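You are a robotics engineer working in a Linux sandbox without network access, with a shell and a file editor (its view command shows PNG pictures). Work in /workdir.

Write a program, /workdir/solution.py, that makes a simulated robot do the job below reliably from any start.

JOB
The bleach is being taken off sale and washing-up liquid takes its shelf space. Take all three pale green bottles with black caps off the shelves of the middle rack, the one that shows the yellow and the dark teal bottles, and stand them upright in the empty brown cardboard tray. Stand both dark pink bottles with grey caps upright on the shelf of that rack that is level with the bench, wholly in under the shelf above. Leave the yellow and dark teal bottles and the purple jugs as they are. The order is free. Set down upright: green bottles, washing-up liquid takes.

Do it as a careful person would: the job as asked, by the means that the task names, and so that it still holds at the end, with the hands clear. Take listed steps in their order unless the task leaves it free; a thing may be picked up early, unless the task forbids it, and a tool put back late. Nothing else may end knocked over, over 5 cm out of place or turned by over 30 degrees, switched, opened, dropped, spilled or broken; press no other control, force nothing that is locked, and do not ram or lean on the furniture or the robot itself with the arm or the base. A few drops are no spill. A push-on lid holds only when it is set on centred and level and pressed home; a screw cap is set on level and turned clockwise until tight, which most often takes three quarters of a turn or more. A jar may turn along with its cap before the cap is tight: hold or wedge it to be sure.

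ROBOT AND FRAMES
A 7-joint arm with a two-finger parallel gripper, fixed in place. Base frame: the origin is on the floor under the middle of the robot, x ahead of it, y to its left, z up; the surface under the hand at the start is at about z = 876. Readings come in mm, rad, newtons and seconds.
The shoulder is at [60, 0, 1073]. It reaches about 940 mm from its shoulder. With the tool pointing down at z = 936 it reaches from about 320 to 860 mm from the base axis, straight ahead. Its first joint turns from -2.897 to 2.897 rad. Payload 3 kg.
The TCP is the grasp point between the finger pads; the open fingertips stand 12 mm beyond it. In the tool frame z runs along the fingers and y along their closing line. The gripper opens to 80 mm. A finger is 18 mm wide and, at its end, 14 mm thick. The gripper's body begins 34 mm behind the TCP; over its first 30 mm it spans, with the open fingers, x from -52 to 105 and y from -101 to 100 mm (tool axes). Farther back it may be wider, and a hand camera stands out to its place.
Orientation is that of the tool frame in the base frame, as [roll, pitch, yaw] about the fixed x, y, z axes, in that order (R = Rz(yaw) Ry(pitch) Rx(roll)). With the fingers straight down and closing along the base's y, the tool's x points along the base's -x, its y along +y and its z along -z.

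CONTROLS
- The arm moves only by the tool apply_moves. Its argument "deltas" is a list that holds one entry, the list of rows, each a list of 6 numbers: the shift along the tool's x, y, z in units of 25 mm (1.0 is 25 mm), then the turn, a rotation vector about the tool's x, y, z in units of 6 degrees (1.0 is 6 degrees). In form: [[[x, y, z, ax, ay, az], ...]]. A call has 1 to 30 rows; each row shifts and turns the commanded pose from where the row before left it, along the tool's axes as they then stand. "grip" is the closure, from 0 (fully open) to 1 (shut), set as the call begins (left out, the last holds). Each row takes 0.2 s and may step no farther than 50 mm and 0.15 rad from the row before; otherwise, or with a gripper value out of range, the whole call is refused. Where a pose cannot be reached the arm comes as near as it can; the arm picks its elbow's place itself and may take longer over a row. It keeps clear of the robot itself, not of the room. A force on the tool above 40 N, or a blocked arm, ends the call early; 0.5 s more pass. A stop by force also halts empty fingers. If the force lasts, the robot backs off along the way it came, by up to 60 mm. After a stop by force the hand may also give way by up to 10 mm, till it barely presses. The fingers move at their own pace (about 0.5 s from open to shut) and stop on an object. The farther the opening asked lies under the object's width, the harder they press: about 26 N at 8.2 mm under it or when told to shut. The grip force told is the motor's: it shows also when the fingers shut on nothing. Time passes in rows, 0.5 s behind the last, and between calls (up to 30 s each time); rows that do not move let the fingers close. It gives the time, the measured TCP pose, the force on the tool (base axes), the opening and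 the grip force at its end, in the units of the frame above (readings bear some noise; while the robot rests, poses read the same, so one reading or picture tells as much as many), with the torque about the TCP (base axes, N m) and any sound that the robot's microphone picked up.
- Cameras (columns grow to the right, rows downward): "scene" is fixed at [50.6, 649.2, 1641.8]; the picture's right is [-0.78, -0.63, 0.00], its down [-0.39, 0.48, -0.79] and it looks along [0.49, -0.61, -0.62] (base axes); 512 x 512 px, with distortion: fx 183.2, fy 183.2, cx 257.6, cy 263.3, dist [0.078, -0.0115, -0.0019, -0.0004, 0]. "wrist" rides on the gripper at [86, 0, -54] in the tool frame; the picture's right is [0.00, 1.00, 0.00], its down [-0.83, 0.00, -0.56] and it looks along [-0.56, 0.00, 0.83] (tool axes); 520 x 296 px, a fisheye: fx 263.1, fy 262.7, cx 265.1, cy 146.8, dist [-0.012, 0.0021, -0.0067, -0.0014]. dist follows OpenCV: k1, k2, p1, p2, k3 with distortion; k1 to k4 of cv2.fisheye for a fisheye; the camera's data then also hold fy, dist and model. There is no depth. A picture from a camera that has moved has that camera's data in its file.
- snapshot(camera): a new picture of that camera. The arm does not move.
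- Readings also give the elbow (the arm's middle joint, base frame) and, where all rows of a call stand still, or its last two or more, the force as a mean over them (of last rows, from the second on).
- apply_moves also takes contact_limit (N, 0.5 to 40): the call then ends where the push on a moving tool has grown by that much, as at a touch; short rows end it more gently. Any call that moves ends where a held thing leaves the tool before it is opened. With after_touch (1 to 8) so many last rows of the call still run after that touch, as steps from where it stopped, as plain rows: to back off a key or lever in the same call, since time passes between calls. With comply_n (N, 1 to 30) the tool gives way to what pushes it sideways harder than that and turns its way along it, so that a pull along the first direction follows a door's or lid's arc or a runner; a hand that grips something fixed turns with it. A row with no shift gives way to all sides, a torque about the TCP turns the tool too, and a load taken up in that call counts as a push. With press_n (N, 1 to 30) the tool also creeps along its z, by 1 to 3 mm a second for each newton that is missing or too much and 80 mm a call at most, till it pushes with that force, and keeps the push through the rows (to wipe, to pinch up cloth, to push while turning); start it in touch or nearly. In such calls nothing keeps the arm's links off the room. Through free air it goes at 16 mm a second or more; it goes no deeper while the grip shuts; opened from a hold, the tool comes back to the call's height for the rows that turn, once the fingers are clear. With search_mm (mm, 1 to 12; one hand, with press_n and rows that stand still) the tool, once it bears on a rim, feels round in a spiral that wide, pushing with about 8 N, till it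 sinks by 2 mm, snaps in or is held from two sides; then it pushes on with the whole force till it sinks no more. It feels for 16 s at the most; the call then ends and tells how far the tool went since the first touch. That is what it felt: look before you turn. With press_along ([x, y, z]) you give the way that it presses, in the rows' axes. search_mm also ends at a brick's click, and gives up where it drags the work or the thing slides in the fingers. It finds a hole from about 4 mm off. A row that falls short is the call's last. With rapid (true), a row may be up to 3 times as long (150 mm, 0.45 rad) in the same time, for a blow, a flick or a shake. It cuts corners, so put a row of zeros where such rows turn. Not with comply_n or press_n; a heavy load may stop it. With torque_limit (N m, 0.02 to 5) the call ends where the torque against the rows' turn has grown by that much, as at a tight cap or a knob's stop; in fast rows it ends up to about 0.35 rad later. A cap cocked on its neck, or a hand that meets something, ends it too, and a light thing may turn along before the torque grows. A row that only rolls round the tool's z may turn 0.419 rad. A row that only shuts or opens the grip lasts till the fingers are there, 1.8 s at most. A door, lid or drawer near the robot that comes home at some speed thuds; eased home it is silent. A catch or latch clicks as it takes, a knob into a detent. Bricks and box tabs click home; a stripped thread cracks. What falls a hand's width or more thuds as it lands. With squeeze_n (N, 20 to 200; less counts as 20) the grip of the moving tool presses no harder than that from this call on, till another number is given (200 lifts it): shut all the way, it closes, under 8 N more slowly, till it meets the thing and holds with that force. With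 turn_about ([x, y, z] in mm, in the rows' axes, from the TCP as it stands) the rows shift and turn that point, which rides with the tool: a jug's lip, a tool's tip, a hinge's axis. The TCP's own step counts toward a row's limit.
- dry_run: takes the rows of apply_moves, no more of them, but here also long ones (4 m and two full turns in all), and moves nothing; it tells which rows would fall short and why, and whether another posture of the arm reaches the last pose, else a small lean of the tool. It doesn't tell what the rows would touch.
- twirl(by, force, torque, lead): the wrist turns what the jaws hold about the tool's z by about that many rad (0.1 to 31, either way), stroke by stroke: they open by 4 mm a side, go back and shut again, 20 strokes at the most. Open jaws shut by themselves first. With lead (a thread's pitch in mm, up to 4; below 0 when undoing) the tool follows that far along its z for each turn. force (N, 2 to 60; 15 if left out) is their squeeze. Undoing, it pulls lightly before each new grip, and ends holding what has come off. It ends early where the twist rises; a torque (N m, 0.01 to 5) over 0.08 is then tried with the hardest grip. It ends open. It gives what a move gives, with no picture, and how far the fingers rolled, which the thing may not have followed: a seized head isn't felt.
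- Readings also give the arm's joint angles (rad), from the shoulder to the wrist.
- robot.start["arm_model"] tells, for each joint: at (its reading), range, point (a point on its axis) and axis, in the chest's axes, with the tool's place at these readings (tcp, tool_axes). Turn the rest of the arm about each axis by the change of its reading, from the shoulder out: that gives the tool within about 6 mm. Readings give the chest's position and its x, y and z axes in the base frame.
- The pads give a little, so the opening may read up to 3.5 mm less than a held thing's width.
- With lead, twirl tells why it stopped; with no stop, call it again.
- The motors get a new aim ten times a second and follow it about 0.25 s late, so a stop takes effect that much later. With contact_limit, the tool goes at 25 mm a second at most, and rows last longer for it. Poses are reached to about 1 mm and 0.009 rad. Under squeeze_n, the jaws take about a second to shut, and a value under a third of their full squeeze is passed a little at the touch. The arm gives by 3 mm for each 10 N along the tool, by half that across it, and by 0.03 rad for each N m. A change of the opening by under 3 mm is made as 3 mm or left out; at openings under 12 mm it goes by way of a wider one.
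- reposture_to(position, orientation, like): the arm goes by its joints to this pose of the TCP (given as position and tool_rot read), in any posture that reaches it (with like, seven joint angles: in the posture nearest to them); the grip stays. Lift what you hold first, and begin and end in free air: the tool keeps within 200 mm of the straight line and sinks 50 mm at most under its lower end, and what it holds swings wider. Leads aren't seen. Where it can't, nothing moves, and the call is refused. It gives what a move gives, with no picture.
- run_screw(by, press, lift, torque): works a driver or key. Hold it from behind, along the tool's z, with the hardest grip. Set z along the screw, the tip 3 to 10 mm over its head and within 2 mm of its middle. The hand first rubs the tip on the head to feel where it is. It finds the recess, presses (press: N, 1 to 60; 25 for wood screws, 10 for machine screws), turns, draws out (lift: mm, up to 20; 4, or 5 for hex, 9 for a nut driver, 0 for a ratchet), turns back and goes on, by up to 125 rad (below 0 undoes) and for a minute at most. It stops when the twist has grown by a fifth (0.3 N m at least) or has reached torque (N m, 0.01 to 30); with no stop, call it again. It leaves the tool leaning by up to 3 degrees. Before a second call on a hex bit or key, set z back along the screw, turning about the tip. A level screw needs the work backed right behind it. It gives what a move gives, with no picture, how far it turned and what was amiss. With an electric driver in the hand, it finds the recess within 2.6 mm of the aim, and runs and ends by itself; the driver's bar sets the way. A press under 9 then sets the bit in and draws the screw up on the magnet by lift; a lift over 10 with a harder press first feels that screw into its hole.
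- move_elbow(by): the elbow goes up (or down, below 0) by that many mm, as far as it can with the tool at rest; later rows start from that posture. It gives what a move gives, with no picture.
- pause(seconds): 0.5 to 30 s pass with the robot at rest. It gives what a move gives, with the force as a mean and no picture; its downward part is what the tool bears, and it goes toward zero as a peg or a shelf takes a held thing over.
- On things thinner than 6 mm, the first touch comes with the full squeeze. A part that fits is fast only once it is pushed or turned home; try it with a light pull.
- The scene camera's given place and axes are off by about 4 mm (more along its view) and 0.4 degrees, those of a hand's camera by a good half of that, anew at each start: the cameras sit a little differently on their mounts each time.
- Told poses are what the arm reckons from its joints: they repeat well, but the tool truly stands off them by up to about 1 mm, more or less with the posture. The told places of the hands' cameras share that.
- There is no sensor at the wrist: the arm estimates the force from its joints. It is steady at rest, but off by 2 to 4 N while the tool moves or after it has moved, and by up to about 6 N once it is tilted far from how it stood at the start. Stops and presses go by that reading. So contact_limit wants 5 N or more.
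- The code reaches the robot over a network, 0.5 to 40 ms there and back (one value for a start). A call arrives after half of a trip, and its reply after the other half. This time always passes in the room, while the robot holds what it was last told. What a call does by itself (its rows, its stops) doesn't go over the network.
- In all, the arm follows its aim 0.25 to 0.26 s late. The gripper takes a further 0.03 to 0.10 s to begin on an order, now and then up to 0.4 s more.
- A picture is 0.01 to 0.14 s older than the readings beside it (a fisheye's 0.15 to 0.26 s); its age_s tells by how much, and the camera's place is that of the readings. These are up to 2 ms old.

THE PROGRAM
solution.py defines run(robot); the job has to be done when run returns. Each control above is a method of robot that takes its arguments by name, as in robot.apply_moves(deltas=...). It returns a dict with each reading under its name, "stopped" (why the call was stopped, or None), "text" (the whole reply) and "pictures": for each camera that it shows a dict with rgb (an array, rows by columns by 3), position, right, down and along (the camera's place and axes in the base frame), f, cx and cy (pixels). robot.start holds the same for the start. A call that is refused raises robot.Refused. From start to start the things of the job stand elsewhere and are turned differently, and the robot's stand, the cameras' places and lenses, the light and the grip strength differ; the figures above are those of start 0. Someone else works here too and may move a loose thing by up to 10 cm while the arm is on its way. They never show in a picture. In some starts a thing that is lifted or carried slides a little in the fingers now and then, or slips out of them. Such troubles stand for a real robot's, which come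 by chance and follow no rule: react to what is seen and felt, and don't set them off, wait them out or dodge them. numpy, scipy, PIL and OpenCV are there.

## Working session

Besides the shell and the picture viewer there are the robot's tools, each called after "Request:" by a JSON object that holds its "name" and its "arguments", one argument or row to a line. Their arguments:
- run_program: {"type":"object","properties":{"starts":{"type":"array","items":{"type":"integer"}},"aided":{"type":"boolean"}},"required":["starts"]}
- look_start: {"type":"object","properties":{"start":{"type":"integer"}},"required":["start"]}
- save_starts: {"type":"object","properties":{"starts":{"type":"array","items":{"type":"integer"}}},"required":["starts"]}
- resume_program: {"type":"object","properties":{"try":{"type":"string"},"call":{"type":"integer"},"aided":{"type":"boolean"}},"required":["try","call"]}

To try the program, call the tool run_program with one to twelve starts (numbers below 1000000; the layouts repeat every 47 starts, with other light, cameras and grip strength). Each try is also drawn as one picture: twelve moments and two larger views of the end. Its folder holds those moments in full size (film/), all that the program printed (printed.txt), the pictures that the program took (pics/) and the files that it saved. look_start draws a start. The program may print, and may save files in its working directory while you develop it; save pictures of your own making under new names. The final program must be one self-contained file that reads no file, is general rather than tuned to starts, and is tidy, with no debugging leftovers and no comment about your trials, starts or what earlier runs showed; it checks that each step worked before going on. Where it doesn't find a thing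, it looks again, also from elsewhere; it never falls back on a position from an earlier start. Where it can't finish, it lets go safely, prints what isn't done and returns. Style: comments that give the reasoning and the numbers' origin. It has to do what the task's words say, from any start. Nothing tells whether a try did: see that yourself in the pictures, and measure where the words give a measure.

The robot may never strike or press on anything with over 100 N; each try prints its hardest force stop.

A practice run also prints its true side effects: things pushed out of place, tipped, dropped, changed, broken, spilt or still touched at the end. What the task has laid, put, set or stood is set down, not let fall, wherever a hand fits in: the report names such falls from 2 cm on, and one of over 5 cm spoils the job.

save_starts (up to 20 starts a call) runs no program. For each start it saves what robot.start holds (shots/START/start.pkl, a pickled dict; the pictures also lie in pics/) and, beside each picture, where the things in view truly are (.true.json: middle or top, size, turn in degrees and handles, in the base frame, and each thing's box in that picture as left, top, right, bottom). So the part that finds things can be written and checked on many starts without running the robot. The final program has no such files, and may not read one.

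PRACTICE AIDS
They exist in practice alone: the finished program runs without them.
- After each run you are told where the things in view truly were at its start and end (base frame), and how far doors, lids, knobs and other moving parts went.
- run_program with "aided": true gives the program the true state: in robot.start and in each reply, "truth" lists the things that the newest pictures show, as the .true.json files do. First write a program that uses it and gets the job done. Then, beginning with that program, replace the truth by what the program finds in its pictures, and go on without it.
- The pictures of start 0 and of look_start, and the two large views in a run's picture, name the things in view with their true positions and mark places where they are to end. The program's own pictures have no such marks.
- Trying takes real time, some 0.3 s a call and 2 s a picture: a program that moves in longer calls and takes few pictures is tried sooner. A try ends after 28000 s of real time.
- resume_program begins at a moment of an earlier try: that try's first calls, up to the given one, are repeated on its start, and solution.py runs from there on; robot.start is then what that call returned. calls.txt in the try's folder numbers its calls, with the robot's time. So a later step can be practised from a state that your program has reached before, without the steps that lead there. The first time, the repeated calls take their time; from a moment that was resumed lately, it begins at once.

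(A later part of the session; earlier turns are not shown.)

```bash
cd /workdir && cat src/f_job.py
```

```text
# ------------------------------------------------------------------ the job
OPEN = 62.0  # mm between the pads: 15 on either side of a cap
LIFT = SLIDE  # a bottle is lifted this far before it moves sideways ...
HOVER = SLIDE + 9  # ... and brought this far above its new place, from where the surface is felt for
# The bottles are taken by their caps: the bodies leave only 5 mm a side in the open jaws, and at cap height the
# hand passes over the shoulders of other goods. Under a shelf the fingers must point nearly level. The camera
# goes below the hand, where there is more room.
ANY_PITCH = tool_axes(0.0, np.radians([4, 10, 16, 22, 29, 37, 50, 65, 85]))
LOW_PITCH = ANY_PITCH[:6]


def lift_of(thing):
    """Up, but no farther from the shoulder: the deepest bottles stand at the very end of the arm's reach."""
    out = thing.grip_point() - SHOULDER
    return LIFT * np.r_[-out[:2] * out[2] / (out[:2] @ out[:2]), 1]


def moved_tool(q, by):
    p, R = tool_pose(q)
    return solve_ik(p + by, R, q, spare=Q_SPARE - 0.04)


def legs(path, marks):
    """A path in parts that end where the TCP has these distances left to go; each with its distance."""
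    left, at = np.r_[np.cumsum(norm(np.diff(tool_pose(path)[0], axis=0))[::-1])[::-1], 0], 0
    for mark in marks:
        stop = int(np.argmax(left <= mark))
        if stop > at or mark == marks[0]:
            yield path[at:stop + 1], float(left[stop])
            at = stop


class Job:
    def __init__(self, robot):
        self.arm = Arm(robot)
        self.scene = Scene(np.array(robot.start["pictures"]["scene"]["position"]))
        self.eyes = Eyes(robot, self.arm, self.scene)
        self.missed = np.zeros((0, 7))  # grasps that the arm strayed from; after two, the like of them is shunned

    # -------------------------------------------------------------- looking around
    def view(self, places, yaw, dip, *keep_out):
        """Take a picture from the first of these camera places that can be reached, looking along yaw and down
        by dip. The camera looks 34 degrees to the side of the fingers."""
        arm, R = self.arm, tool_axes(yaw, dip + np.radians(34))
        space = Space(self.scene.solids() + list(keep_out), arm.width)
        for place in places:
            point = place - R @ CAMERA_AT
            q, miss = solve_ik(point, R, arm.q, spare=Q_SPARE + 0.12)
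            if miss[0] > 1 or space.gap(q)[0] < 30 or abs(q[0, 2]) > 1.2:
                q, gap, _ = postures_at(space, point, R, any_yaw=False)
                q = q[gap >= max(min(gap.max(initial=0), 30), 20)][:2]
            with contextlib.suppress(Strayed):
                arm.follow(space, way_out(space, arm.q))
                path = find_path(space, arm.q, q, wanted=14)
                if path is not None:
                    arm.follow(space, path)
                    return self.eyes.look()

    def survey_bench(self, aside):
        """Down at the bench, from a ring round the base."""
        for yaw in np.radians([-75, -25, 25, 75]) + 0.25 * aside:
            places = [np.r_[SHOULDER[:2] + r * unit(yaw), z] for z in (1430, 1380) for r in (220, 260, 190)]
            self.view(places, yaw, np.radians(68 - 8 * abs(aside)))

    def survey_racks(self, aside):
        for yaw in np.radians([50, 0, -50]) + 0.25 * aside:
            self.view([np.r_[r * unit(yaw), z] for z in (1400, 1340) for r in (320, 280)], yaw, np.radians(8))

    def survey_shelves(self, aside):
        """Along both shelves from above the goods' shoulders, to see those at the back too."""
        rack = self.scene.rack
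        own, unknown = rack.to_own(SHOULDER)[1], rack.box(-10, RACK_DEPTH, -BAY, BAY, BENCH, 2100)
        for z, dip, sides in ((1170, 20, [-400, -130, 130, 400]), (1480, 8, [330, 0, -330])):
            for v in np.array(sides) + 90 * aside:
                places = [rack.point(u, v + f * (own - v), z)
                          for u, f in ((-230 + 60 * abs(aside), 0), (-280, 0.2), (-200, 0.4), (-330, 0.4))]
                self.view(places, rack.yaw + np.clip((v - own) / 2500 - v / 1800, -0.3, 0.3), np.radians(dip), unknown)

    def survey(self):
        """Find everything afresh. While something is missing, the views are taken again from a little aside."""
        arm, scene, eyes = self.arm, self.scene, self.eyes
        if scene.rack is None:
            arm.grip(80)
            if arm.p[2] < 1280:  # clear of whatever stands on the bench
                arm.check(arm.shift((1280 - arm.p[2]) * UP, 30))
        else:
            eyes.pictures = []
        for aside in (0, 1, -1):
            self.survey_bench(aside)
            if scene.rack is None:
                self.survey_racks(aside)
                if not eyes.find_rack():
                    continue
            eyes.take_stock(WANTED)
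            self.survey_shelves(aside)
            eyes.take_stock(OUTLINES)
            if not scene.missing():
                scene.fallen = []
                break
        else:
            if scene.rack is None:
                raise Trouble("the rack was not found")
        eyes.align_on_tray()
        eyes.sure = True

    # -------------------------------------------------------------- choosing a move
    def loaded(self, thing, load):
        """The space for a carry. The tray's walls count as higher, in case the bottle slides."""
        walls = [(*wall[:7], wall[7] + SLIDE) for tray in self.scene.of_kind("tray") for wall in tray.solids()[1:]]
        return Space(self.scene.solids(thing) + walls, 31, load)

    def grasps(self, thing, axes, *without):
        """Postures with the open fingers round the cap, their clearance there and lifted, and their axes' number."""
        space, half = Space(self.scene.solids(thing, *without), OPEN), lift_of(thing) / 2
        q, _, aim = postures_at(space, thing.grip_point() + half, axes)
        if len(q) == 0:
            return q, np.zeros(0), aim
        (low, miss_low), (high, miss_high) = moved_tool(q, -half), moved_tool(q, half)
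        fit = (miss_low + miss_high < 1) & ((norm((low[:, None] - self.missed) * Q_WEIGHT) < 0.3).sum(1) < 2)
        return low, np.where(fit, np.minimum(space.gap(low), space.gap(high)), -99), aim

    def is_free(self, thing, spots, room):
        """Whether the bottle would stand this clear of everything else at these spots (x, y, z of its foot)."""
        z = spots[..., 2].max(initial=BENCH)
        beside = Space([s for s in self.scene.solids(thing) if s[6] < z + 100 and s[7] > z + 10], 0).solids
        return solid_gap(beside, spots[..., None, :] + 100 * UP, np.array([0, 35, 100.0])).min(-1) > room

    def final_spots(self, thing):
        if thing.kind == "green" and not self.scene.tray:
            return np.zeros((0, 3))
        if thing.kind == "green":  # two rows of three, 14 mm from the walls and 24 from each other
            x, y = np.meshgrid([-97, 0, 97], [-47, 47])
            spots = self.scene.tray.point(x, y, BENCH + TRAY_WALL)
            return spots[self.is_free(thing, spots, 10)]
        spots = self.scene.rack.point(*np.meshgrid([85, 180], np.arange(-425, 426, 25)), BENCH)
        spots, chosen = spots[self.is_free(thing, spots, 22)], []
        for spot in spots[np.argsort(norm(spots - SHOULDER))]:
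            if all(norm(spot - other) > 45 for other in chosen):
                chosen.append(spot)
        return np.reshape(chosen[:12], (-1, 3))

    def resting_spots(self, thing):
        """Open places about an arm's easy reach away, where a bottle can be taken again with any pitch."""
        u, v = np.meshgrid([-330, -260, -190, -120, -60, 60], np.arange(-560, 561, 70))
        spots = self.scene.rack.point(u, v, BENCH)
        reach = norm((spots - SHOULDER)[..., :2])
        spots = spots[(reach > 480) & (reach < 740) & self.is_free(thing, spots, 60)]
        if self.scene.tray:
            spots = spots[(np.abs(self.scene.tray.to_own(spots)) > TRAY_HALF).any(1)]
        spots = spots[norm(spots[:, :2] - thing.xy) > 80]
        return spots[np.argsort(norm(spots[:, :2] - thing.xy))[:8]]

    def plan(self, thing, spots, axes, least, later):
        """A grasp, the spot and the postures over it, with this much clearance and with paths between them.
        later: grasps of the other bottles, which the bottle in its new place should leave free."""
        q, gap, aim = self.grasps(thing, axes)
        best = np.array([gap[aim == k].max(initial=-99) for k in range(len(axes))])
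        usable = [k for k in np.argsort(-np.minimum(best, 20) - 0.01 * np.arange(len(axes))) if best[k] >= least]
        usable = usable[:3] + usable[3:][-1:]
        if not usable or len(spots) == 0:
            return None
        kinds, places = (n.ravel() for n in np.meshgrid(usable, np.arange(len(spots))))
        hand, above = Space(self.scene.solids(thing), OPEN), spots + (GRIP_HEIGHT[thing.kind] + HOVER) * UP
        ends, room, pair = postures_at(hand, above[places], axes[kinds], tries=40)
        if len(ends) == 0:
            return None
        down, miss = moved_tool(ends, -HOVER * UP)
        room = np.where(miss < 1, np.minimum(room, hand.gap(down)), -99)
        worth = np.zeros(len(spots))
        for n, spot in enumerate(spots):
            there = Space(Thing(thing.kind, spot[:2], spot[2]).solids(), OPEN)
            for other, other_gap in later:
                kept = np.minimum(other_gap, there.gap(other)).max()
                worth[n] -= 3 * np.clip(min(other_gap.max(), 20) - kept, 0, 25)
            if any(other.kind == thing.kind and other is not thing for other in self.scene.pending()):
                left = np.minimum(room, there.gap(ends)) >= 12
                worth[n] += 3 * min(len(set(places[pair[left]]) - {n}), 3)
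        room[worth[places[pair]] < -2 * (20 - least)] = -99
        score = np.minimum(best[kinds[pair]], 20) + np.minimum(room, 20) + worth[places[pair]]
        score[room < least] = -np.inf
        # Each pitch is tried with its best end postures, then with any, and at last with a longer search. A short
        # carry counts for more than room.
        found = []
        for slack, rounds, short in ((4, 80, 130), (15, 80, np.inf), (15, 350, np.inf)):
            for k in sorted(usable, key=lambda k: -score[kinds[pair] == k].max(initial=-np.inf)):
                fit = (kinds[pair] == k) & (score > score.max() - slack) & (score > -np.inf)
                starts = q[(aim == k) & (gap >= max(least, min(best[k], 20) - slack))]
                loaded = self.loaded(thing, thing.as_load(axes[k]))
                carry = find_path(loaded, moved_tool(starts, lift_of(thing))[0], ends[fit], rounds)
                if carry is not None:
                    end = norm(ends - carry[-1]).argmin()
                    found.append((len(carry) / 5 - score[end] - 2 * min(least_gap(loaded, carry), 8), end, carry))
                    if len(carry) < 90:
                        break
            if any(len(carry) < short for _, _, carry in found):
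                break
        for _, end, carry in sorted(found, key=lambda f: f[0]):
            grasp = moved_tool(carry[:1], -lift_of(thing))[0]
            approach = find_path(Space(self.scene.solids(), OPEN), self.arm.q, grasp)
            if approach is not None:
                return functools.partial(self.move, thing, approach, spots[places[pair[end]]], carry)
        return None

    def open_places(self, thing):
        """Places near the bottle where the hand gets round its cap, and the room there. It is the mean over 20 mm
        all round, because a pushed bottle wanders off a little."""
        scene, (u, v) = self.scene, self.scene.rack.to_own(thing.xy)
        grid = scene.rack.point(*np.mgrid[max(u - 100, 40):u + 101:20, v - 160:v + 161:20], thing.z)
        caps = np.repeat(grid.reshape(-1, 3), 2, 0) + (GRIP_HEIGHT[thing.kind] + LIFT / 2) * UP
        _, gap, aim = postures_at(Space(scene.solids(*scene.pending()), OPEN), caps,
                                  np.tile(LOW_PITCH[[0, 2]], (len(caps) // 2, 1, 1)), tries=30)
        room = np.zeros(grid.shape[:2])
        np.maximum.at(room.ravel(), aim // 2, np.minimum(gap, 18))
        room = ndimage.uniform_filter(room, 3)
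        return grid[room > 6][:, :2], room[room > 6]

    def plan_push(self, thing, most):
        """For a bottle so close behind other goods that the hand cannot get round its cap: the first of a chain of
        pushes to where it can. Chains grow cheapest first, from so many places at most. Costs are in mm: 60 for each
        push, 6 for each mm of room that is wanting, and twice the way that is left."""
        solids, (places, room) = self.scene.solids(thing), self.open_places(thing)
        chains, tried = [(0, 0, thing.xy, None)] * (len(places) > 0), []
        while chains:
            _, cost, xy, first = chains.pop(0)
            if first and norm(places - xy).min() < 13:
                approach = find_path(Space(self.scene.solids(), 80), self.arm.q, first[0][0])
                if approach is not None:
                    return functools.partial(self.push, thing, approach, *first)
                chains = [chain for chain in chains if norm(chain[3][0][0] - first[0][0]) > 0]
            elif len(tried) < most and all(norm(xy - other) > 20 for other in tried):
                tried.append(xy)
                for way in tool_axes(self.scene.rack.yaw + np.radians(np.arange(-135, 136, 15)), 0.0)[..., 2]:
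                    strokes, gaps = push_strokes(solids, np.r_[xy, thing.z], way)
                    for k in range(4, len(STAGES)):
                        end, gap = np.r_[xy, thing.z] + STAGES[k] * way, gaps[:, k].max(initial=0)
                        if gap < 3 or not self.is_free(thing, end, 8):
                            break
                        so_far = cost + 60 + 6 * max(12 - gap, 0)
                        to_go = (2 * norm(places - end[:2]) + 6 * (18 - room)).min()
                        stroke = strokes[gaps[:, k].argmax(), :k + 1]
                        chains.append((so_far + to_go, so_far, end[:2], first or (stroke, way)))
                chains.sort(key=lambda chain: chain[0])
        return None

    def choose(self):
        """The next move, as a function that makes it. Deep bottles go first, while the bench is still clear for the
        forearm; a bottle that cannot go straight to its place is set down where it can be taken afresh."""
        scene, empty = self.scene, Space(self.scene.solids(), OPEN)
        self.arm.follow(empty, way_out(empty, self.arm.q))
        pending = sorted(scene.pending(), key=lambda t: (t.kind == "pink", t.z >= UPPER, -norm(t.xy - SHOULDER[:2])))
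        shelved = {t: self.grasps(t, LOW_PITCH, *pending)[:2] for t in pending if scene.rack.to_own(t.xy)[0] > 0}
        room = {thing: gap.max(initial=0) for thing, (_, gap) in shelved.items()}
        # Things are found to within 4 mm or so. With no more room than that a bottle has to be pushed first, with
        # less than twice that it is worth a single push, and moves with three times that go before the others.
        for thing in shelved:
            if room[thing] < 8 and (move := self.plan_push(thing, 1 if room[thing] > 4 else 12)):
                return move
        turns = [(least, thing) for least in (12, 4) for thing in pending if room.get(thing, 99) > 4]
        if any(gap < 12 for gap in room.values()):  # pink bottles might come to stand in a hard one's way
            turns.sort(key=lambda turn: turn[1].kind == "pink")
        for least, thing in turns:
            later = [grasps for other, grasps in shelved.items() if other is not thing and room[other] > 4]
            axes = LOW_PITCH if thing in shelved else ANY_PITCH
            move = self.plan(thing, self.final_spots(thing), LOW_PITCH if thing.kind == "pink" else axes, least, later)
            if move is None and least < 12 and thing.moves < 3:
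                move = self.plan(thing, self.resting_spots(thing), axes, least, later)
                move = move or (thing in shelved and self.plan_push(thing, 3))
            if move:
                return move
        return None

    # -------------------------------------------------------------- making it
    def reach(self, path, opening):
        """Bring the fingers to a bottle, with fresh looks on the way: from afar the scene camera sees more, from near
        the wrist camera. If something has been moved, the way that the hand came is the one known to be free."""
        self.arm.grip(opening)
        space, behind = Space(self.scene.solids(), opening), []
        for leg, left in legs(path, (9999, 800, 450, 260, 160, 90, 40, 0)):
            self.arm.follow(space, leg)
            behind.append(leg)
            if not all(self.eyes.check(camera) for camera in ["wrist"] * (left <= 260) + ["scene"] * (left > 90)):
                back = np.vstack(behind[-4:])[::-1]
                if least_gap(Space(self.scene.solids(), opening), back) > 2:
                    self.arm.follow(space, back)
                raise Trouble("something seems to have been moved")

    def take(self, thing):
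        arm = self.arm
        arm.grip(0)
        if not 26 < arm.width < 36:
            arm.grip(OPEN)
            raise Trouble("the fingers did not close on a cap")
        arm.holding, arm.firm = thing.as_load(arm.R), arm.width
        thing.moves += 1

    def way_to(self, thing, spots):
        """For the bottle in the hand: one of the spots and a path to just above it, or None."""
        if len(spots) == 0:
            return None
        arm, hand = self.arm, Space(self.scene.solids(thing), OPEN)
        loaded = self.loaded(thing, arm.holding)
        R = tool_pose(loaded.level(arm.q[None])[0][0])[1]
        ends, room, place = postures_at(hand, spots + (GRIP_HEIGHT[thing.kind] + HOVER) * UP, R)
        out = way_out(loaded, arm.q)
        for least in (12, 4):
            path = find_path(loaded, out[-1], ends[room >= least])
            if path is not None:
                return spots[place[norm(ends - path[-1]).argmin()]], np.vstack([out[:-1], path])
        return None

    def travel(self, thing, path):
        """Carry the bottle along a path; False if something is seen to have been moved. It fills the wrist camera's
        picture, so the scene camera keeps watch, last before the bottle's foot comes level with the tray's rim.
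        The rest of the way is felt for."""
        arm, loaded = self.arm, self.loaded(thing, self.arm.holding)
        for leg, left in legs(path, (600, 260, 100, 0)):
            if left > 0:
                arm.follow(loaded, leg)
                if not self.eyes.check("scene", held=thing):
                    return False
            else:
                arm.follow(loaded, leg, contact_limit=14)
        return True

    def lower(self, thing, surface):
        """Lower the bottle till it stands on a surface at this height. A touch that comes early may mean that it
        has slid, and counts if a second push gets no farther; it cannot have slid by more than its cap's height."""
        arm, down = self.arm, surface + GRIP_HEIGHT[thing.kind]
        for _ in range(12):
            start = arm.p[2]
            try:
                arm.check(arm.shift(max(down - 8 - start, -60) * UP, 2, contact_limit=6))
            except Stopped:
                if arm.p[2] < down + 3 or (arm.p[2] > start - 1.5 and arm.p[2] < down + 22):
                    return
                if arm.p[2] > start - 1.5:
                    raise
            if arm.p[2] < down - 6:
                break
        raise Stopped("the bottle did not come to stand where it should")

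    def carry(self, thing, spot, path):
        """Stand the bottle on the spot or, if that can no longer be had, on another."""
        arm, origin = self.arm, np.r_[thing.xy, thing.z][None]
        with contextlib.suppress(Stopped):
            arm.check(arm.shift(lift_of(thing), 3))
        arm.check_hold()  # one that has slid already is put back and taken afresh
        loaded = self.loaded(thing, arm.holding)
        path = polish(loaded, np.vstack([arm.q, path[1:]]), 4, 9)  # the bottle was not taken exactly as planned
        way = (spot, path) if least_gap(loaded, path) > 2 else self.way_to(thing, spot[None])
        wanted, bumped = spot[None], False
        for _ in range(8):
            choices = [wanted, self.final_spots(thing)] * (not bumped) + [self.resting_spots(thing), origin]
            way = way or next(filter(None, (self.way_to(thing, spots) for spots in choices)), None)
            if way is None:
                break
            (spot, path), way = way, None
            try:
                if self.travel(thing, path):
                    return self.lower(thing, spot[2])
                wanted = np.zeros((0, 3))
            except Strayed:
                pass
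            except Stopped:  # the scene must be wrong hereabouts, so the bottle is parked till after a new survey
                bumped, self.eyes.sure = True, False
                with contextlib.suppress(Stopped):
                    arm.check(arm.shift(LIFT * UP, 3))
        raise Trouble("no way was left for the bottle in the hand")

    def let_go(self, thing):
        """Open, at first only a little so that the bottle settles between the pads, and see that it stands there."""
        arm = self.arm
        thing.xy, thing.z, arm.holding = arm.p[:2].copy(), self.scene.surface(arm.p), None
        if arm.width > EMPTY:
            arm.grip(arm.width + 8)
        arm.grip(OPEN)
        if not self.eyes.check("wrist", [thing]):  # it may lie anywhere within its length and a little
            self.scene.fallen.append(solid(arm.p, 0, 250, 250, 250, thing.z, thing.z + 70))

    def push(self, thing, approach, stroke, way):
        """Push, and draw back the way that the hand came; the next survey tells how it went."""
        self.reach(approach, 80)
        arm, space = self.arm, Space(self.scene.solids(thing), 80)
        self.eyes.sure = False
        with contextlib.suppress(Trouble):
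            arm.follow(space, stroke, contact_limit=14)
        done = norm(tool_pose(stroke)[0] - arm.p).argmin()
        thing.xy = thing.xy + max(STAGES[done], 0) * way[:2]
        arm.follow(space, np.vstack([arm.q, stroke[done::-1]]))
        arm.follow(Space(self.scene.solids(), 80), list(legs(approach, (200, 0)))[-1][0][::-1])

    def move(self, thing, approach, spot, path):
        """However the carry ends, a bottle still in the hand is stood on what is under it before the fingers open."""
        try:
            self.reach(approach, OPEN)
        except Strayed:
            self.missed = np.vstack([self.missed, approach[-1]])
            raise
        self.take(thing)
        try:
            self.carry(thing, spot, path)
        except Exception:
            if self.arm.width > EMPTY:
                with contextlib.suppress(Trouble):
                    self.lower(thing, self.scene.surface(self.arm.p))
            raise
        finally:
            self.let_go(thing)

    def work(self):
        """Survey, move bottles till none is left or something is in doubt, and so on, till a survey leaves no move
        to make. So the last survey checks the result, and it ends with the hand well clear."""
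        for _ in range(12):
            try:
                self.survey()
                moves = 0
                while self.eyes.sure and moves < 15 and (move := self.choose()):
                    moves += 1
                    with contextlib.suppress(Strayed):
                        move()
                if moves == 0:
                    break
            except Exception as why:  # whatever went wrong, the hand is empty by now and a fresh survey is the way on
                print(f"Looking again: {why}.")

    def report(self):
        scene = self.scene
        faults = ["the rack was not found"] if scene.rack is None else (
            [f"a {kind} {'was' if kind == 'tray' else 'bottle was'} not found" for kind in scene.missing()]
            + [f"a {thing.kind} bottle is not in its place" for thing in scene.pending()])
        print("Not done: " + "; ".join(faults) + "." if faults else "Done: all five bottles are seen in their places.")


def run(robot):
    job = Job(robot)
    job.work()
    job.report()
```

```bash
cd /workdir && cat src/a_arm.py src/b_world.py
```

```text
"""Clear the green bottles off the middle rack into the tray and stand the pink ones on its bench-level shelf.

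The wrist camera surveys bench and shelves; the rack is fitted to the pictures by its edges and each thing by its
coloured outline. Every move is planned for the whole arm in that scene, watched by both cameras on the way, and ends
with the bottle felt down onto its place. Any doubt leads to a new survey, and the last survey checks the result.
Lengths are in mm and angles in rad, in the base frame unless said otherwise.
"""
import contextlib
import functools

import cv2
import numpy as np
from scipy import ndimage
from scipy.linalg import solve_banded
from scipy.optimize import minimize
from scipy.spatial.transform import Rotation as Rot

UP = np.array([0.0, 0.0, 1.0])


def unit(angle):
    return np.array([np.cos(angle), np.sin(angle)])


def norm(v):
    return np.sqrt((v * v).sum(-1))


# ------------------------------------------------------------------ the arm
# Link lengths and twists (modified Denavit-Hartenberg; mm, quarter turns), the joints' senses, zeros and
# ranges, all as robot.start["arm_model"] tells them.
SHOULDER = np.array([60.0, 0.0, 1073.0])
LINKS = [(0, 0, 0), (0, 0, -1), (0, 316, 1), (82.5, 0, 1), (-82.5, 384, -1), (0, 0, 1), (88, 0, 1)]
TOOL_LENGTH = 207.0
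SENSE = np.array([1, 1, 1, -1, 1, -1, 1.0])
ZERO = np.array([0, 0, 0, 0, 0, np.pi, np.pi])
Q_MIN = np.array([-2.862, -1.727, -2.862, 0.105, -2.862, -0.575, -3.647])
Q_MAX = np.array([2.862, 1.727, 2.862, 3.036, 2.862, 3.124, 2.076])
# Plans keep this far from the joints' ends, as the arm's own posture differs a little. From the ends of the three
# joints that swing the elbow it draws back by itself.
Q_SPARE = np.array([0.33, 0.08, 0.33, 0.08, 0.33, 0.08, 0.08])
LEVER = 200.0  # mm that one rad of the tool's turn counts for


def frames(q):
    """Axes (n, 8, 3, 3) and origins (n, 8, 3) of the seven links and the tool for postures q (n, 7)."""
    t = np.atleast_2d(q) * SENSE + ZERO
    c, s = np.cos(t)[..., None], np.sin(t)[..., None]
    R, P = np.empty((len(t), 8, 3, 3)), np.empty((len(t), 8, 3))
    (x, y, z), p = np.eye(3), SHOULDER
    for i, (a, d, twist) in enumerate(LINKS):
        if twist:
            y, z = twist * z, -twist * y
        p = p + a * x + d * z
        x, y = c[:, i] * x + s[:, i] * y, c[:, i] * y - s[:, i] * x
        R[:, i, :, 0], R[:, i, :, 1], R[:, i, :, 2], P[:, i] = x, y, z, p
    R[:, 7], P[:, 7] = R[:, 6], p + TOOL_LENGTH * z
    return R, P


def tool_pose(q):
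    R, P = frames(q)
    return (P[0, 7], R[0, 7]) if np.ndim(q) == 1 else (P[:, 7], R[:, 7])


def jacobian(R, P):
    """(n, 6, 7): the TCP's shift and the tool's turn (times LEVER) for each joint."""
    axes = R[:, :7, :, 2] * SENSE[:, None]
    return np.concatenate([np.cross(axes, P[:, 7:] - P[:, :7]), LEVER * axes], 2).transpose(0, 2, 1)


def least_step(J, error, damping=3.0):
    """The smallest joint step that removes the error."""
    Jt = J.transpose(0, 2, 1)
    return (Jt @ np.linalg.solve(J @ Jt + damping ** 2 * np.eye(J.shape[1]), error[..., None]))[..., 0]


def self_motion(J):
    """The joint direction that swings the elbow and leaves the tool at rest."""
    return np.linalg.svd(J)[2][:, -1]


def agility(R, P):
    """How far each posture is from a singular one, and the slope of that by the joints. Where the tool moves less
    than 15 mm per rad in its worst direction, the arm jams or starts to shake; so what it has above that is counted
    like mm of clearance. A stretched elbow is singular too, but harmless and needed for the deepest bottles."""
    J = jacobian(R, P)
    squares, ways = np.linalg.eigh(J @ J.transpose(0, 2, 1))
    least, way = np.sqrt(np.abs(squares[:, 0])), ways[:, None, :, 0]
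    shifts, turns = J[:, :3].transpose(0, 2, 1), J[:, 3:].transpose(0, 2, 1)
    parts = (way @ J).transpose(0, 2, 1) / (least[:, None, None] + 1e-6)
    inner = np.cumsum(parts * turns, 1)
    outer_shift, outer_turn = (np.cumsum((parts * x)[:, ::-1], 1)[:, ::-1] - parts * x for x in (shifts, turns))
    slope = (way[..., :3] * (np.cross(turns, outer_shift) + np.cross(inner, shifts))
             + way[..., 3:] * np.cross(turns, outer_turn)).sum(2) / LEVER
    straight = np.maximum(1 - np.arccos(np.clip((R[:, 2, :, 2] * R[:, 4, :, 2]).sum(1), -1, 1)), 0)
    slope[:, 3] -= 120 * (straight > 0)
    return least - 15 + 120 * straight, slope


def solve_ik(p, R, q, rounds=30, spare=Q_SPARE):
    """Postures for the tool pose (p, R), from q by smallest steps, as the arm does itself; and the miss."""
    q = np.atleast_2d(q)
    for _ in range(rounds):
        F, P = frames(q)
        turn = Rot.from_matrix(R @ F[:, 7].transpose(0, 2, 1)).as_rotvec()
        error = np.concatenate([p - P[:, 7], LEVER * turn], 1)
        if np.abs(error).max() < 0.05:
            break
        step = least_step(jacobian(F, P), error)
        step *= 0.5 / np.maximum(0.5, np.abs(step).max(1, keepdims=True))
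        q = np.clip(q + step, Q_MIN + spare, Q_MAX - spare)
    return q, norm(error)


def tool_axes(yaw, pitch):
    """Fingers pointing along yaw and down by pitch, closing along a level line, with the camera below them."""
    yaw, pitch = np.broadcast_arrays(yaw, pitch)
    z = np.stack([np.cos(yaw) * np.cos(pitch), np.sin(yaw) * np.cos(pitch), -np.sin(pitch)], -1)
    y = np.stack([-np.sin(yaw), np.cos(yaw), 0 * yaw], -1)
    return np.stack([np.cross(y, z), y, z], -1)


# Balls (x, y, z, radius) that cover each link in its own axes. Those of the upper arm and forearm are 6 mm
# oversize, because the elbow's place is only foreseen, not commanded.
ARM_BALLS = {
    0: [(0, -75, 0, 62), (0, -25, 0, 62), (0, -35, -65, 62), (0, 0, -130, 66), (0, 0, -190, 72)],
    1: [(0, 0, 75, 62), (0, 0, 25, 62), (0, -65, 35, 62), (0, -125, 5, 64), (0, -175, 0, 64)],
    2: [(0, 0, -95, 66), (30, 25, -55, 64), (82, 58, 0, 62), (82, 20, 0, 62)],
    3: [(0, 0, 20, 62), (0, 0, 58, 62), (-45, 40, 30, 64), (-82, 95, 0, 66)],
    4: [(0, 0, -230, 64), (0, 30, -190, 58), (0, 65, -155, 44), (0, 82, -115, 40), (0, 90, -75, 41),
        (0, 90, -40, 45), (0, 82, 0, 55), (0, 40, 0, 57)],
    5: [(0, 0, 6, 53), (45, 8, 4, 52), (88, 43, 0, 52), (88, 10, 0, 49), (88, -20, 0, 49)],
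    6: [(0, 0, 55, 48), (0, 0, 80, 48), (0, -42, 84, 29), (0, -64, 86, 25)],
}
# The hand in the tool's axes: its body (y within 101, from 34 mm behind the TCP), the block on its -x side
# (out to 52), and the camera with its stalk (out to 105 and more).
HAND_BALLS = ([(0, y, -56, 24) for y in (-78, -52, -26, 0, 26, 52, 78)]
              + [(0, y, -84, 30) for y in (-73, -44, -15, 15, 44, 73)]
              + [(x, y, -46, 13) for x in (-8, 8) for y in (-89, 89)]
              + [(-40, y, z, 17) for y in (-14, 14) for z in (-52, -72)]
              + [(0, 85, -112, 16), (42, 0, -92, 15), (64, 0, -80, 15), (88, 0, -58, 25)])
CAMERA_AT = np.array([86.0, 0.0, -54.0])
FINGER_BALLS = [(8, 3, 11), (11, -13, 12), (14, -28, 14)]  # out from the pad's face, z, radius
# ------------------------------------------------------------------ shapes and distances
# A solid is an upright box with rounded edges: x, y, yaw, half length, half width, edge radius, foot, top.
def solid(xy, yaw, half_x, half_y, radius, foot, top):
    return xy[0], xy[1], yaw, half_x, half_y, radius, foot, top


# The robot's own plate and the mast with its head, measured in the pictures.
ROBOT_SOLIDS = [solid((-20, 40), 0, 185, 170, 0, 680, 745), solid((-160, 168), 0, 32, 32, 32, 700, 1600),
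                solid((-140, 168), 0, 45, 98, 20, 1515, 1620)]


def solid_gap(s, c, ball):
    """Distance of balls (centres c; radius, added radius, half height: so also upright drums) from solids s."""
    dx, dy = c[..., 0] - s[..., 0], c[..., 1] - s[..., 1]
    a = np.abs(dx * s[..., 2] + dy * s[..., 3]) - s[..., 4]
    b = np.abs(dy * s[..., 2] - dx * s[..., 3]) - s[..., 5]
    flat = (np.sqrt(np.maximum(a, 0) ** 2 + np.maximum(b, 0) ** 2) + np.minimum(np.maximum(a, b), 0)
            - s[..., 6] - ball[..., 1])
    high = np.abs(c[..., 2] - s[..., 7]) - s[..., 8] - ball[..., 2]
    return (np.sqrt(np.maximum(flat, 0) ** 2 + np.maximum(high, 0) ** 2) + np.minimum(np.maximum(flat, high), 0)
            - ball[..., 0])


class Space:
    """The arm, with its fingers at some opening and perhaps a load, among solids."""

    def __init__(self, solids, opening, load=None):
        """load: (up, drums), the room's up in the tool's axes and (centre in these axes, radius, half height)."""
        balls = [(link, *b, 0, 0) for link, bs in ARM_BALLS.items() for b in bs]
        balls += [(7, *b, 0, 0) for b in HAND_BALLS]
        balls += [(7, 0, side * (opening / 2 + y), z, r, 0, 0) for y, z, r in FINGER_BALLS for side in (-1, 1)]
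        self.up, drums = load or (None, [])
        balls += [(7, *centre, 0, r, h) for centre, r, h in drums]
        balls = np.array(balls, float)
        self.link, self.local, self.ball = balls[:, 0].astype(int), balls[:, 1:4], balls[:, 4:]
        self.starts = np.searchsorted(self.link, np.arange(9))
        self.reach = self.ball[:, :1] + self.ball[:, [1, 1, 2]]
        self.reach[(self.link == 0) & (self.local[:, 2] < -100)] = -1e4  # the arm's foot meets nothing new

        x, y, yaw, hx, hy, r, foot, top = np.array(list(solids) + ROBOT_SOLIDS, float).T
        c, s = np.cos(yaw), np.sin(yaw)
        self.solids = np.stack([x, y, c, s, hx - r, hy - r, r, (foot + top) / 2, (top - foot) / 2], 1)
        self.middle = self.solids[:, [0, 1, 7]]
        self.extent = np.stack([abs(c) * hx + abs(s) * hy, abs(s) * hx + abs(c) * hy, (top - foot) / 2], 1)

        # The hand and its load against the shoulder, the upper arm and the thick part of the forearm.
        late = np.flatnonzero((self.link >= 5) & ((self.ball[:, 0] > 23) | (self.ball[:, 1] > 0)))
        forearm = np.flatnonzero(self.link == 4)[:5]
        pairs = [(i, j) for i in late for j in np.flatnonzero(self.link <= 1)]
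        pairs += [(i, j) for i in late if self.link[i] == 7 for j in forearm]
        self.pair_a, self.pair_b = np.array(pairs).T
        size = self.ball[:, 0] + np.hypot(self.ball[:, 1], self.ball[:, 2])
        self.pair_size = size[self.pair_a] + size[self.pair_b]

    def centres(self, R, P):
        out = np.empty((len(R), len(self.link), 3))
        for k in range(8):
            part = slice(self.starts[k], self.starts[k + 1])
            out[:, part] = self.local[part] @ R[:, k].transpose(0, 2, 1) + P[:, k, None]
        return out

    def near(self, C, within):
        """Posture, ball and solid numbers and the gap, for all pairs whose bounding boxes come within this."""
        low, high = (C - self.reach).min((0, 1)) - within, (C + self.reach).max((0, 1)) + within
        some = np.flatnonzero(((self.middle + self.extent > low) & (self.middle - self.extent < high)).all(1))
        close = True
        for k in range(3):
            limit = (self.reach[:, k, None] + self.extent[some, k] + within).astype(np.float32)
            close = close & (np.abs(C[..., k, None].astype(np.float32)
                                    - self.middle[some, k].astype(np.float32)) < limit)
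        n, b, s = np.nonzero(close)
        return n, b, some[s], solid_gap(self.solids[some[s]], C[n, b], self.ball[b])

    def gap(self, q, within=40.0):
        """The least clearance at each posture, up to the given bound."""
        q = np.atleast_2d(q)
        if len(q) == 0:
            return np.zeros(0)
        if len(q) > 200:
            return np.concatenate([self.gap(q[i:i + 200], within) for i in range(0, len(q), 200)])
        R, P = frames(q)
        C = self.centres(R, P)
        own = (norm(C[:, self.pair_a] - C[:, self.pair_b]) - self.pair_size).min(1)
        out = np.minimum(np.minimum(own, agility(R, P)[0]), within)
        n, _, _, d = self.near(C, within)
        np.minimum.at(out, n, d)
        return out

    def contacts(self, R, P, within):
        """Posture number, gap and the gap's slope by the joints, for all pairs that come within this."""
        C = self.centres(R, P)
        n, b, s, d = self.near(C, within)
        n, b, s, d = (v[d < within] for v in (n, b, s, d))
        away = (solid_gap(self.solids[s][:, None], C[n, b][:, None] + 0.1 * np.eye(3), self.ball[b][:, None])
                - d[:, None]) / 0.1
        between = C[:, self.pair_a] - C[:, self.pair_b]
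        own = norm(between) - self.pair_size
        m, k = np.nonzero(own < within)
        first = np.concatenate([0 * n, self.link[self.pair_b[k]] + 1])
        n, b, d = np.concatenate([n, m]), np.concatenate([b, self.pair_a[k]]), np.concatenate([d, own[m, k]])
        away = np.concatenate([away, between[m, k] / norm(between[m, k])[:, None]])
        axes = R[n, :7, :, 2] * SENSE[:, None]
        slope = (np.cross(axes, C[n, b][:, None] - P[n, :7]) * away[:, None]).sum(2)
        joints = np.arange(7)
        slope *= (joints >= first[:, None]) & (joints <= self.link[b][:, None])
        free, freer = agility(R, P)
        m = np.flatnonzero(free < within)
        return np.r_[n, m], np.r_[d, free[m]], np.vstack([slope, freer[m]])

    def level(self, q, rounds=3):
        """The nearest postures in which the load hangs upright, and whether that was reached."""
        if self.up is None:
            return q, np.ones(len(q), bool)
        for _ in range(rounds):
            R, P = frames(q)
            lean = np.cross(R[:, 7] @ self.up, UP)[:, :2]
            q = np.clip(q + least_step(jacobian(R, P)[:, 3:5], LEVER * lean), Q_MIN + Q_SPARE, Q_MAX - Q_SPARE)
        return q, (frames(q)[0][:, 7] @ self.up)[:, 2] > np.cos(0.02)


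# ------------------------------------------------------------------ the rack and the goods
BENCH = 876.0  # the bench top and the shelf that is level with it
UPPER = 1250.0  # the next shelf up
# The rack's build, measured in its own axes (u into it from its front, v to the left from its middle).
POST_INSIDE, BAY, RACK_DEPTH, LIP = 490.0, 533.0, 382.0, 30.0
DECKS = (UPPER, 1613.0, 1985.0)
CARD_DROP = 75.0  # a price card hangs down this far from a deck's top
TRAY_HALF, TRAY_HEIGHT, TRAY_WALL = np.array([150.0, 100.0]), 60.0, 4.0

# Each kind of goods as a stack of (foot, top, half depth, half width, edge radius, shift to the left),
# measured in pictures rectified to the thing's own plane.
STACKS = {
    "green": [(0, 155, 35, 35, 35, 0), (155, 172, 30, 30, 30, 0), (172, 184, 23, 23, 23, 0), (184, 206, 16, 16, 16, 0)],
    "pink": [(0, 145, 33, 33, 33, 0), (145, 165, 29, 29, 29, 0), (165, 182, 22, 22, 22, 0), (182, 216, 16, 16, 16, 0)],
    "purple": [(0, 195, 29, 59, 20, 0), (195, 214, 28, 52, 22, 0), (214, 226, 23, 38, 20, 3),
               (226, 253, 17, 17, 17, 5)],
    "yellow": [(0, 198, 23, 38, 15, 0), (198, 209, 21, 29, 17, 0), (209, 243, 19, 19, 19, 0)],
    "teal": [(0, 135, 25, 47, 18, 0), (135, 155, 24, 38, 18, 9), (155, 175, 22, 27, 20, 19),
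             (175, 214, 18, 19, 18, 21)],
}
WANTED = {"green": 3, "pink": 2, "tray": 1}
# On the caps, which span 186 to 206 and 200 to 216 mm. Lower down the pads would meet the shoulder or hook into
# the neck ring and drag the bottle as they open.
GRIP_HEIGHT = {"green": 198.0, "pink": 208.0}


class Plan2D:
    """A place and a turn in the plan view, with the axes that go with them."""

    def __init__(self, xy, yaw):
        self.xy, self.yaw = np.array(xy, float), yaw

    def to_base(self, uv):
        return self.xy + np.asarray(uv) @ [unit(self.yaw), unit(self.yaw + np.pi / 2)]

    def to_own(self, xy):
        return (np.asarray(xy)[..., :2] - self.xy) @ [unit(-self.yaw), unit(np.pi / 2 - self.yaw)]

    def point(self, u, v, z):
        u, v, z = np.broadcast_arrays(u, v, z)
        return np.concatenate([self.to_base(np.stack([u, v], -1)), z[..., None]], -1)

    def box(self, u0, u1, v0, v1, foot, top, radius=0):
        middle = self.to_base([(u0 + u1) / 2, (v0 + v1) / 2])
        return solid(middle, self.yaw, abs(u1 - u0) / 2, abs(v1 - v0) / 2, radius, foot, top)


class Thing(Plan2D):
    def __init__(self, kind, xy, z, yaw=0.0):
        super().__init__(xy, yaw)
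        self.kind, self.z, self.moves = kind, z, 0

    @property
    def pose(self):
        return np.r_[self.xy, self.yaw]

    def solids(self):
        if self.kind == "tray":
            (a, b), w, z, top = TRAY_HALF, TRAY_WALL, self.z, self.z + TRAY_HEIGHT
            walls = (-a, a, -b, w - b), (-a, a, b - w, b), (-a, w - a, -b, b), (a - w, a, -b, b)
            return [self.box(-a, a, -b, b, z, z + w)] + [self.box(*wall, z, top) for wall in walls]
        return [self.box(-a, a, left - b, left + b, self.z + foot, self.z + top, r)
                for foot, top, a, b, r, left in STACKS[self.kind]]

    def grip_point(self):
        return np.array([*self.xy, self.z + GRIP_HEIGHT[self.kind]])

    def as_load(self, R):
        """This bottle as it hangs from a tool with axes R that holds it by the cap."""
        up = R.T @ UP
        return up, [(up * ((foot + top) / 2 - GRIP_HEIGHT[self.kind]), r, (top - foot) / 2)
                    for foot, top, r, *_ in STACKS[self.kind]]


def rack_solids(rack, cards):
    """Bench, decks, posts, wall, the racks at either side (shut off whole), the sign and the price cards."""
    out = [rack.box(-420, RACK_DEPTH, -1000, 1600, BENCH - 60, BENCH),
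           rack.box(RACK_DEPTH, RACK_DEPTH + 100, -BAY, BAY, 0, 2100),
           rack.box(-3, RACK_DEPTH, -BAY, BAY, DECKS[1] - LIP, 2100),
           rack.box(0, RACK_DEPTH, -BAY, BAY, UPPER - LIP, UPPER),
           rack.box(-25, 0, -POST_INSIDE + 5, -900, 1335, 1900)]
    for side in (-1, 1):
        out += [rack.box(-3, 12, side * POST_INSIDE, side * BAY, BENCH, 2100),
                rack.box(RACK_DEPTH - 12, RACK_DEPTH, side * POST_INSIDE, side * BAY, BENCH, 2100),
                rack.box(-12, RACK_DEPTH, side * BAY, side * 1600, BENCH, 2100)]
    return out + [rack.box(-5, 2, v0, v1, deck - CARD_DROP, deck) for v0, v1, deck in cards]


class Scene:
    """What is known of the room."""

    def __init__(self, camera):
        self.rack = None
        self.things, self.cards, self.clutter, self.card_votes = [], [], [], {}
        self.fallen = []  # where a bottle may be lying
        self.fixtures = [solid(camera, 0, 50, 50, 50, camera[2] - 50, camera[2] + 50)]  # the scene camera

    def solids(self, *without):
        if self.rack is None:
            # Until the rack is found the arm keeps near its base and high up, where it started.
            return self.fixtures + [solid((inner + 300) * unit(a), a, 300, 600, 0, 0, top)
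                                    for a in np.radians([-90, -45, 0, 45, 90])
                                    for inner, top in ((545, 2500), (270, 1100))]
        return (self.fixtures + rack_solids(self.rack, self.cards) + self.clutter + self.fallen
                + [s for thing in self.things if thing not in without for s in thing.solids()])

    def screens(self):
        """What hides things from a camera, apart from other things."""
        return rack_solids(self.rack, self.cards)[2:]

    def surface(self, point):
        """The height of the shelf or bench under a point."""
        return UPPER if point[2] > UPPER and self.rack.to_own(point)[0] > 0 else BENCH

    def of_kind(self, *kinds):
        return [thing for thing in self.things if thing.kind in kinds]

    @property
    def tray(self):
        return next(iter(self.of_kind("tray")), None)

    def missing(self):
        return [kind for kind, count in WANTED.items() for _ in range(count - len(self.of_kind(kind)))]

    def in_place(self, thing):
        if thing.kind == "green":
            return bool(self.tray) and thing.z < UPPER and (np.abs(self.tray.to_own(thing.xy)) < TRAY_HALF - 30).all()
        u, v = self.rack.to_own(thing.xy)
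        return thing.z < UPPER and u > 50 and abs(v) < POST_INSIDE - 33

    def pending(self):
        return [thing for thing in self.of_kind("green", "pink") if not self.in_place(thing)]
```

```bash
cd /workdir && sed -n 95,152p runs/040_start347177/calls.txt; ls runs/040_start347177 runs/040_start347177/pics | head -80; cat dev/build.py
```

```text
95 161.2 s apply_moves
96 162.3 s apply_moves
97 163.4 s apply_moves
98 164.4 s pause
99 164.4 s snapshot
100 165.7 s apply_moves
101 169.7 s apply_moves
102 170.8 s apply_moves
103 170.8 s snapshot
104 177.6 s apply_moves
105 181.6 s apply_moves
106 181.6 s snapshot
107 185.4 s apply_moves
108 185.4 s snapshot
109 188.7 s apply_moves
110 189.7 s pause
111 189.8 s snapshot
112 189.8 s snapshot
113 191.9 s apply_moves
114 192.9 s pause
115 193.0 s snapshot
116 193.1 s snapshot
117 195.3 s apply_moves
118 196.3 s pause
119 196.4 s snapshot
120 198.0 s apply_moves
121 199.0 s pause
122 199.1 s snapshot
123 201.1 s apply_moves
124 202.1 s pause
125 202.1 s snapshot
126 203.3 s apply_moves
127 205.1 s apply_moves
128 211.5 s apply_moves
129 215.5 s apply_moves
130 215.5 s snapshot
131 216.9 s reposture_to
132 218.0 s reposture_to
133 224.3 s apply_moves
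134 226.5 s apply_moves
135 226.5 s snapshot
136 231.1 s apply_moves
137 231.1 s snapshot
138 237.0 s apply_moves
139 240.3 s apply_moves
140 241.4 s apply_moves
141 242.5 s apply_moves
142 243.5 s pause
143 243.6 s snapshot
144 245.8 s apply_moves
145 247.2 s apply_moves
146 248.4 s apply_moves
147 249.6 s apply_moves
148 250.8 s apply_moves
149 251.9 s apply_moves
150 253.1 s apply_moves
151 254.3 s apply_moves
152 255.5 s apply_moves
runs/040_start347177:
calls.txt
film
film.png
pics
printed.txt
solution.py

runs/040_start347177/pics:
000_scene.json
000_scene.png
000_wrist.json
000_wrist.png
006_wrist.json
006_wrist.png
011_wrist.json
011_wrist.png
016_wrist.json
016_wrist.png
021_wrist.json
021_wrist.png
026_wrist.json
026_wrist.png
031_wrist.json
031_wrist.png
036_wrist.json
036_wrist.png
041_wrist.json
041_wrist.png
046_wrist.json
046_wrist.png
051_wrist.json
051_wrist.png
056_wrist.json
056_wrist.png
062_wrist.json
062_wrist.png
067_wrist.json
067_wrist.png
072_wrist.json
072_wrist.png
073_scene.json
073_scene.png
078_scene.json
078_scene.png
080_scene.json
080_scene.png
082_scene.json
082_scene.png
085_wrist.json
085_wrist.png
086_scene.json
086_scene.png
089_wrist.json
089_wrist.png
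090_scene.json
090_scene.png
093_wrist.json
093_wrist.png
097_wrist.json
097_wrist.png
100_wrist.json
100_wrist.png
105_scene.json
105_scene.png
109_scene.json
109_scene.png
111_scene.json
111_scene.png
118_wrist.json
118_wrist.png
123_scene.json
123_scene.png
127_scene.json
127_scene.png
129_scene.json
129_scene.png
132_wrist.json
132_wrist.png
133_scene.json
import glob,sys
def build(out='/workdir/sol.py',spy=False):
    fs=sorted(glob.glob('/workdir/src/*.py'))
    if spy: fs+=['/workdir/dev/spy.py']
    open(out,'w').write('\n\n'.join(open(f).read() for f in fs))
if __name__=='__main__':
    build(sys.argv[1] if len(sys.argv)>1 else '/workdir/sol.py', 'spy' in sys.argv)
```

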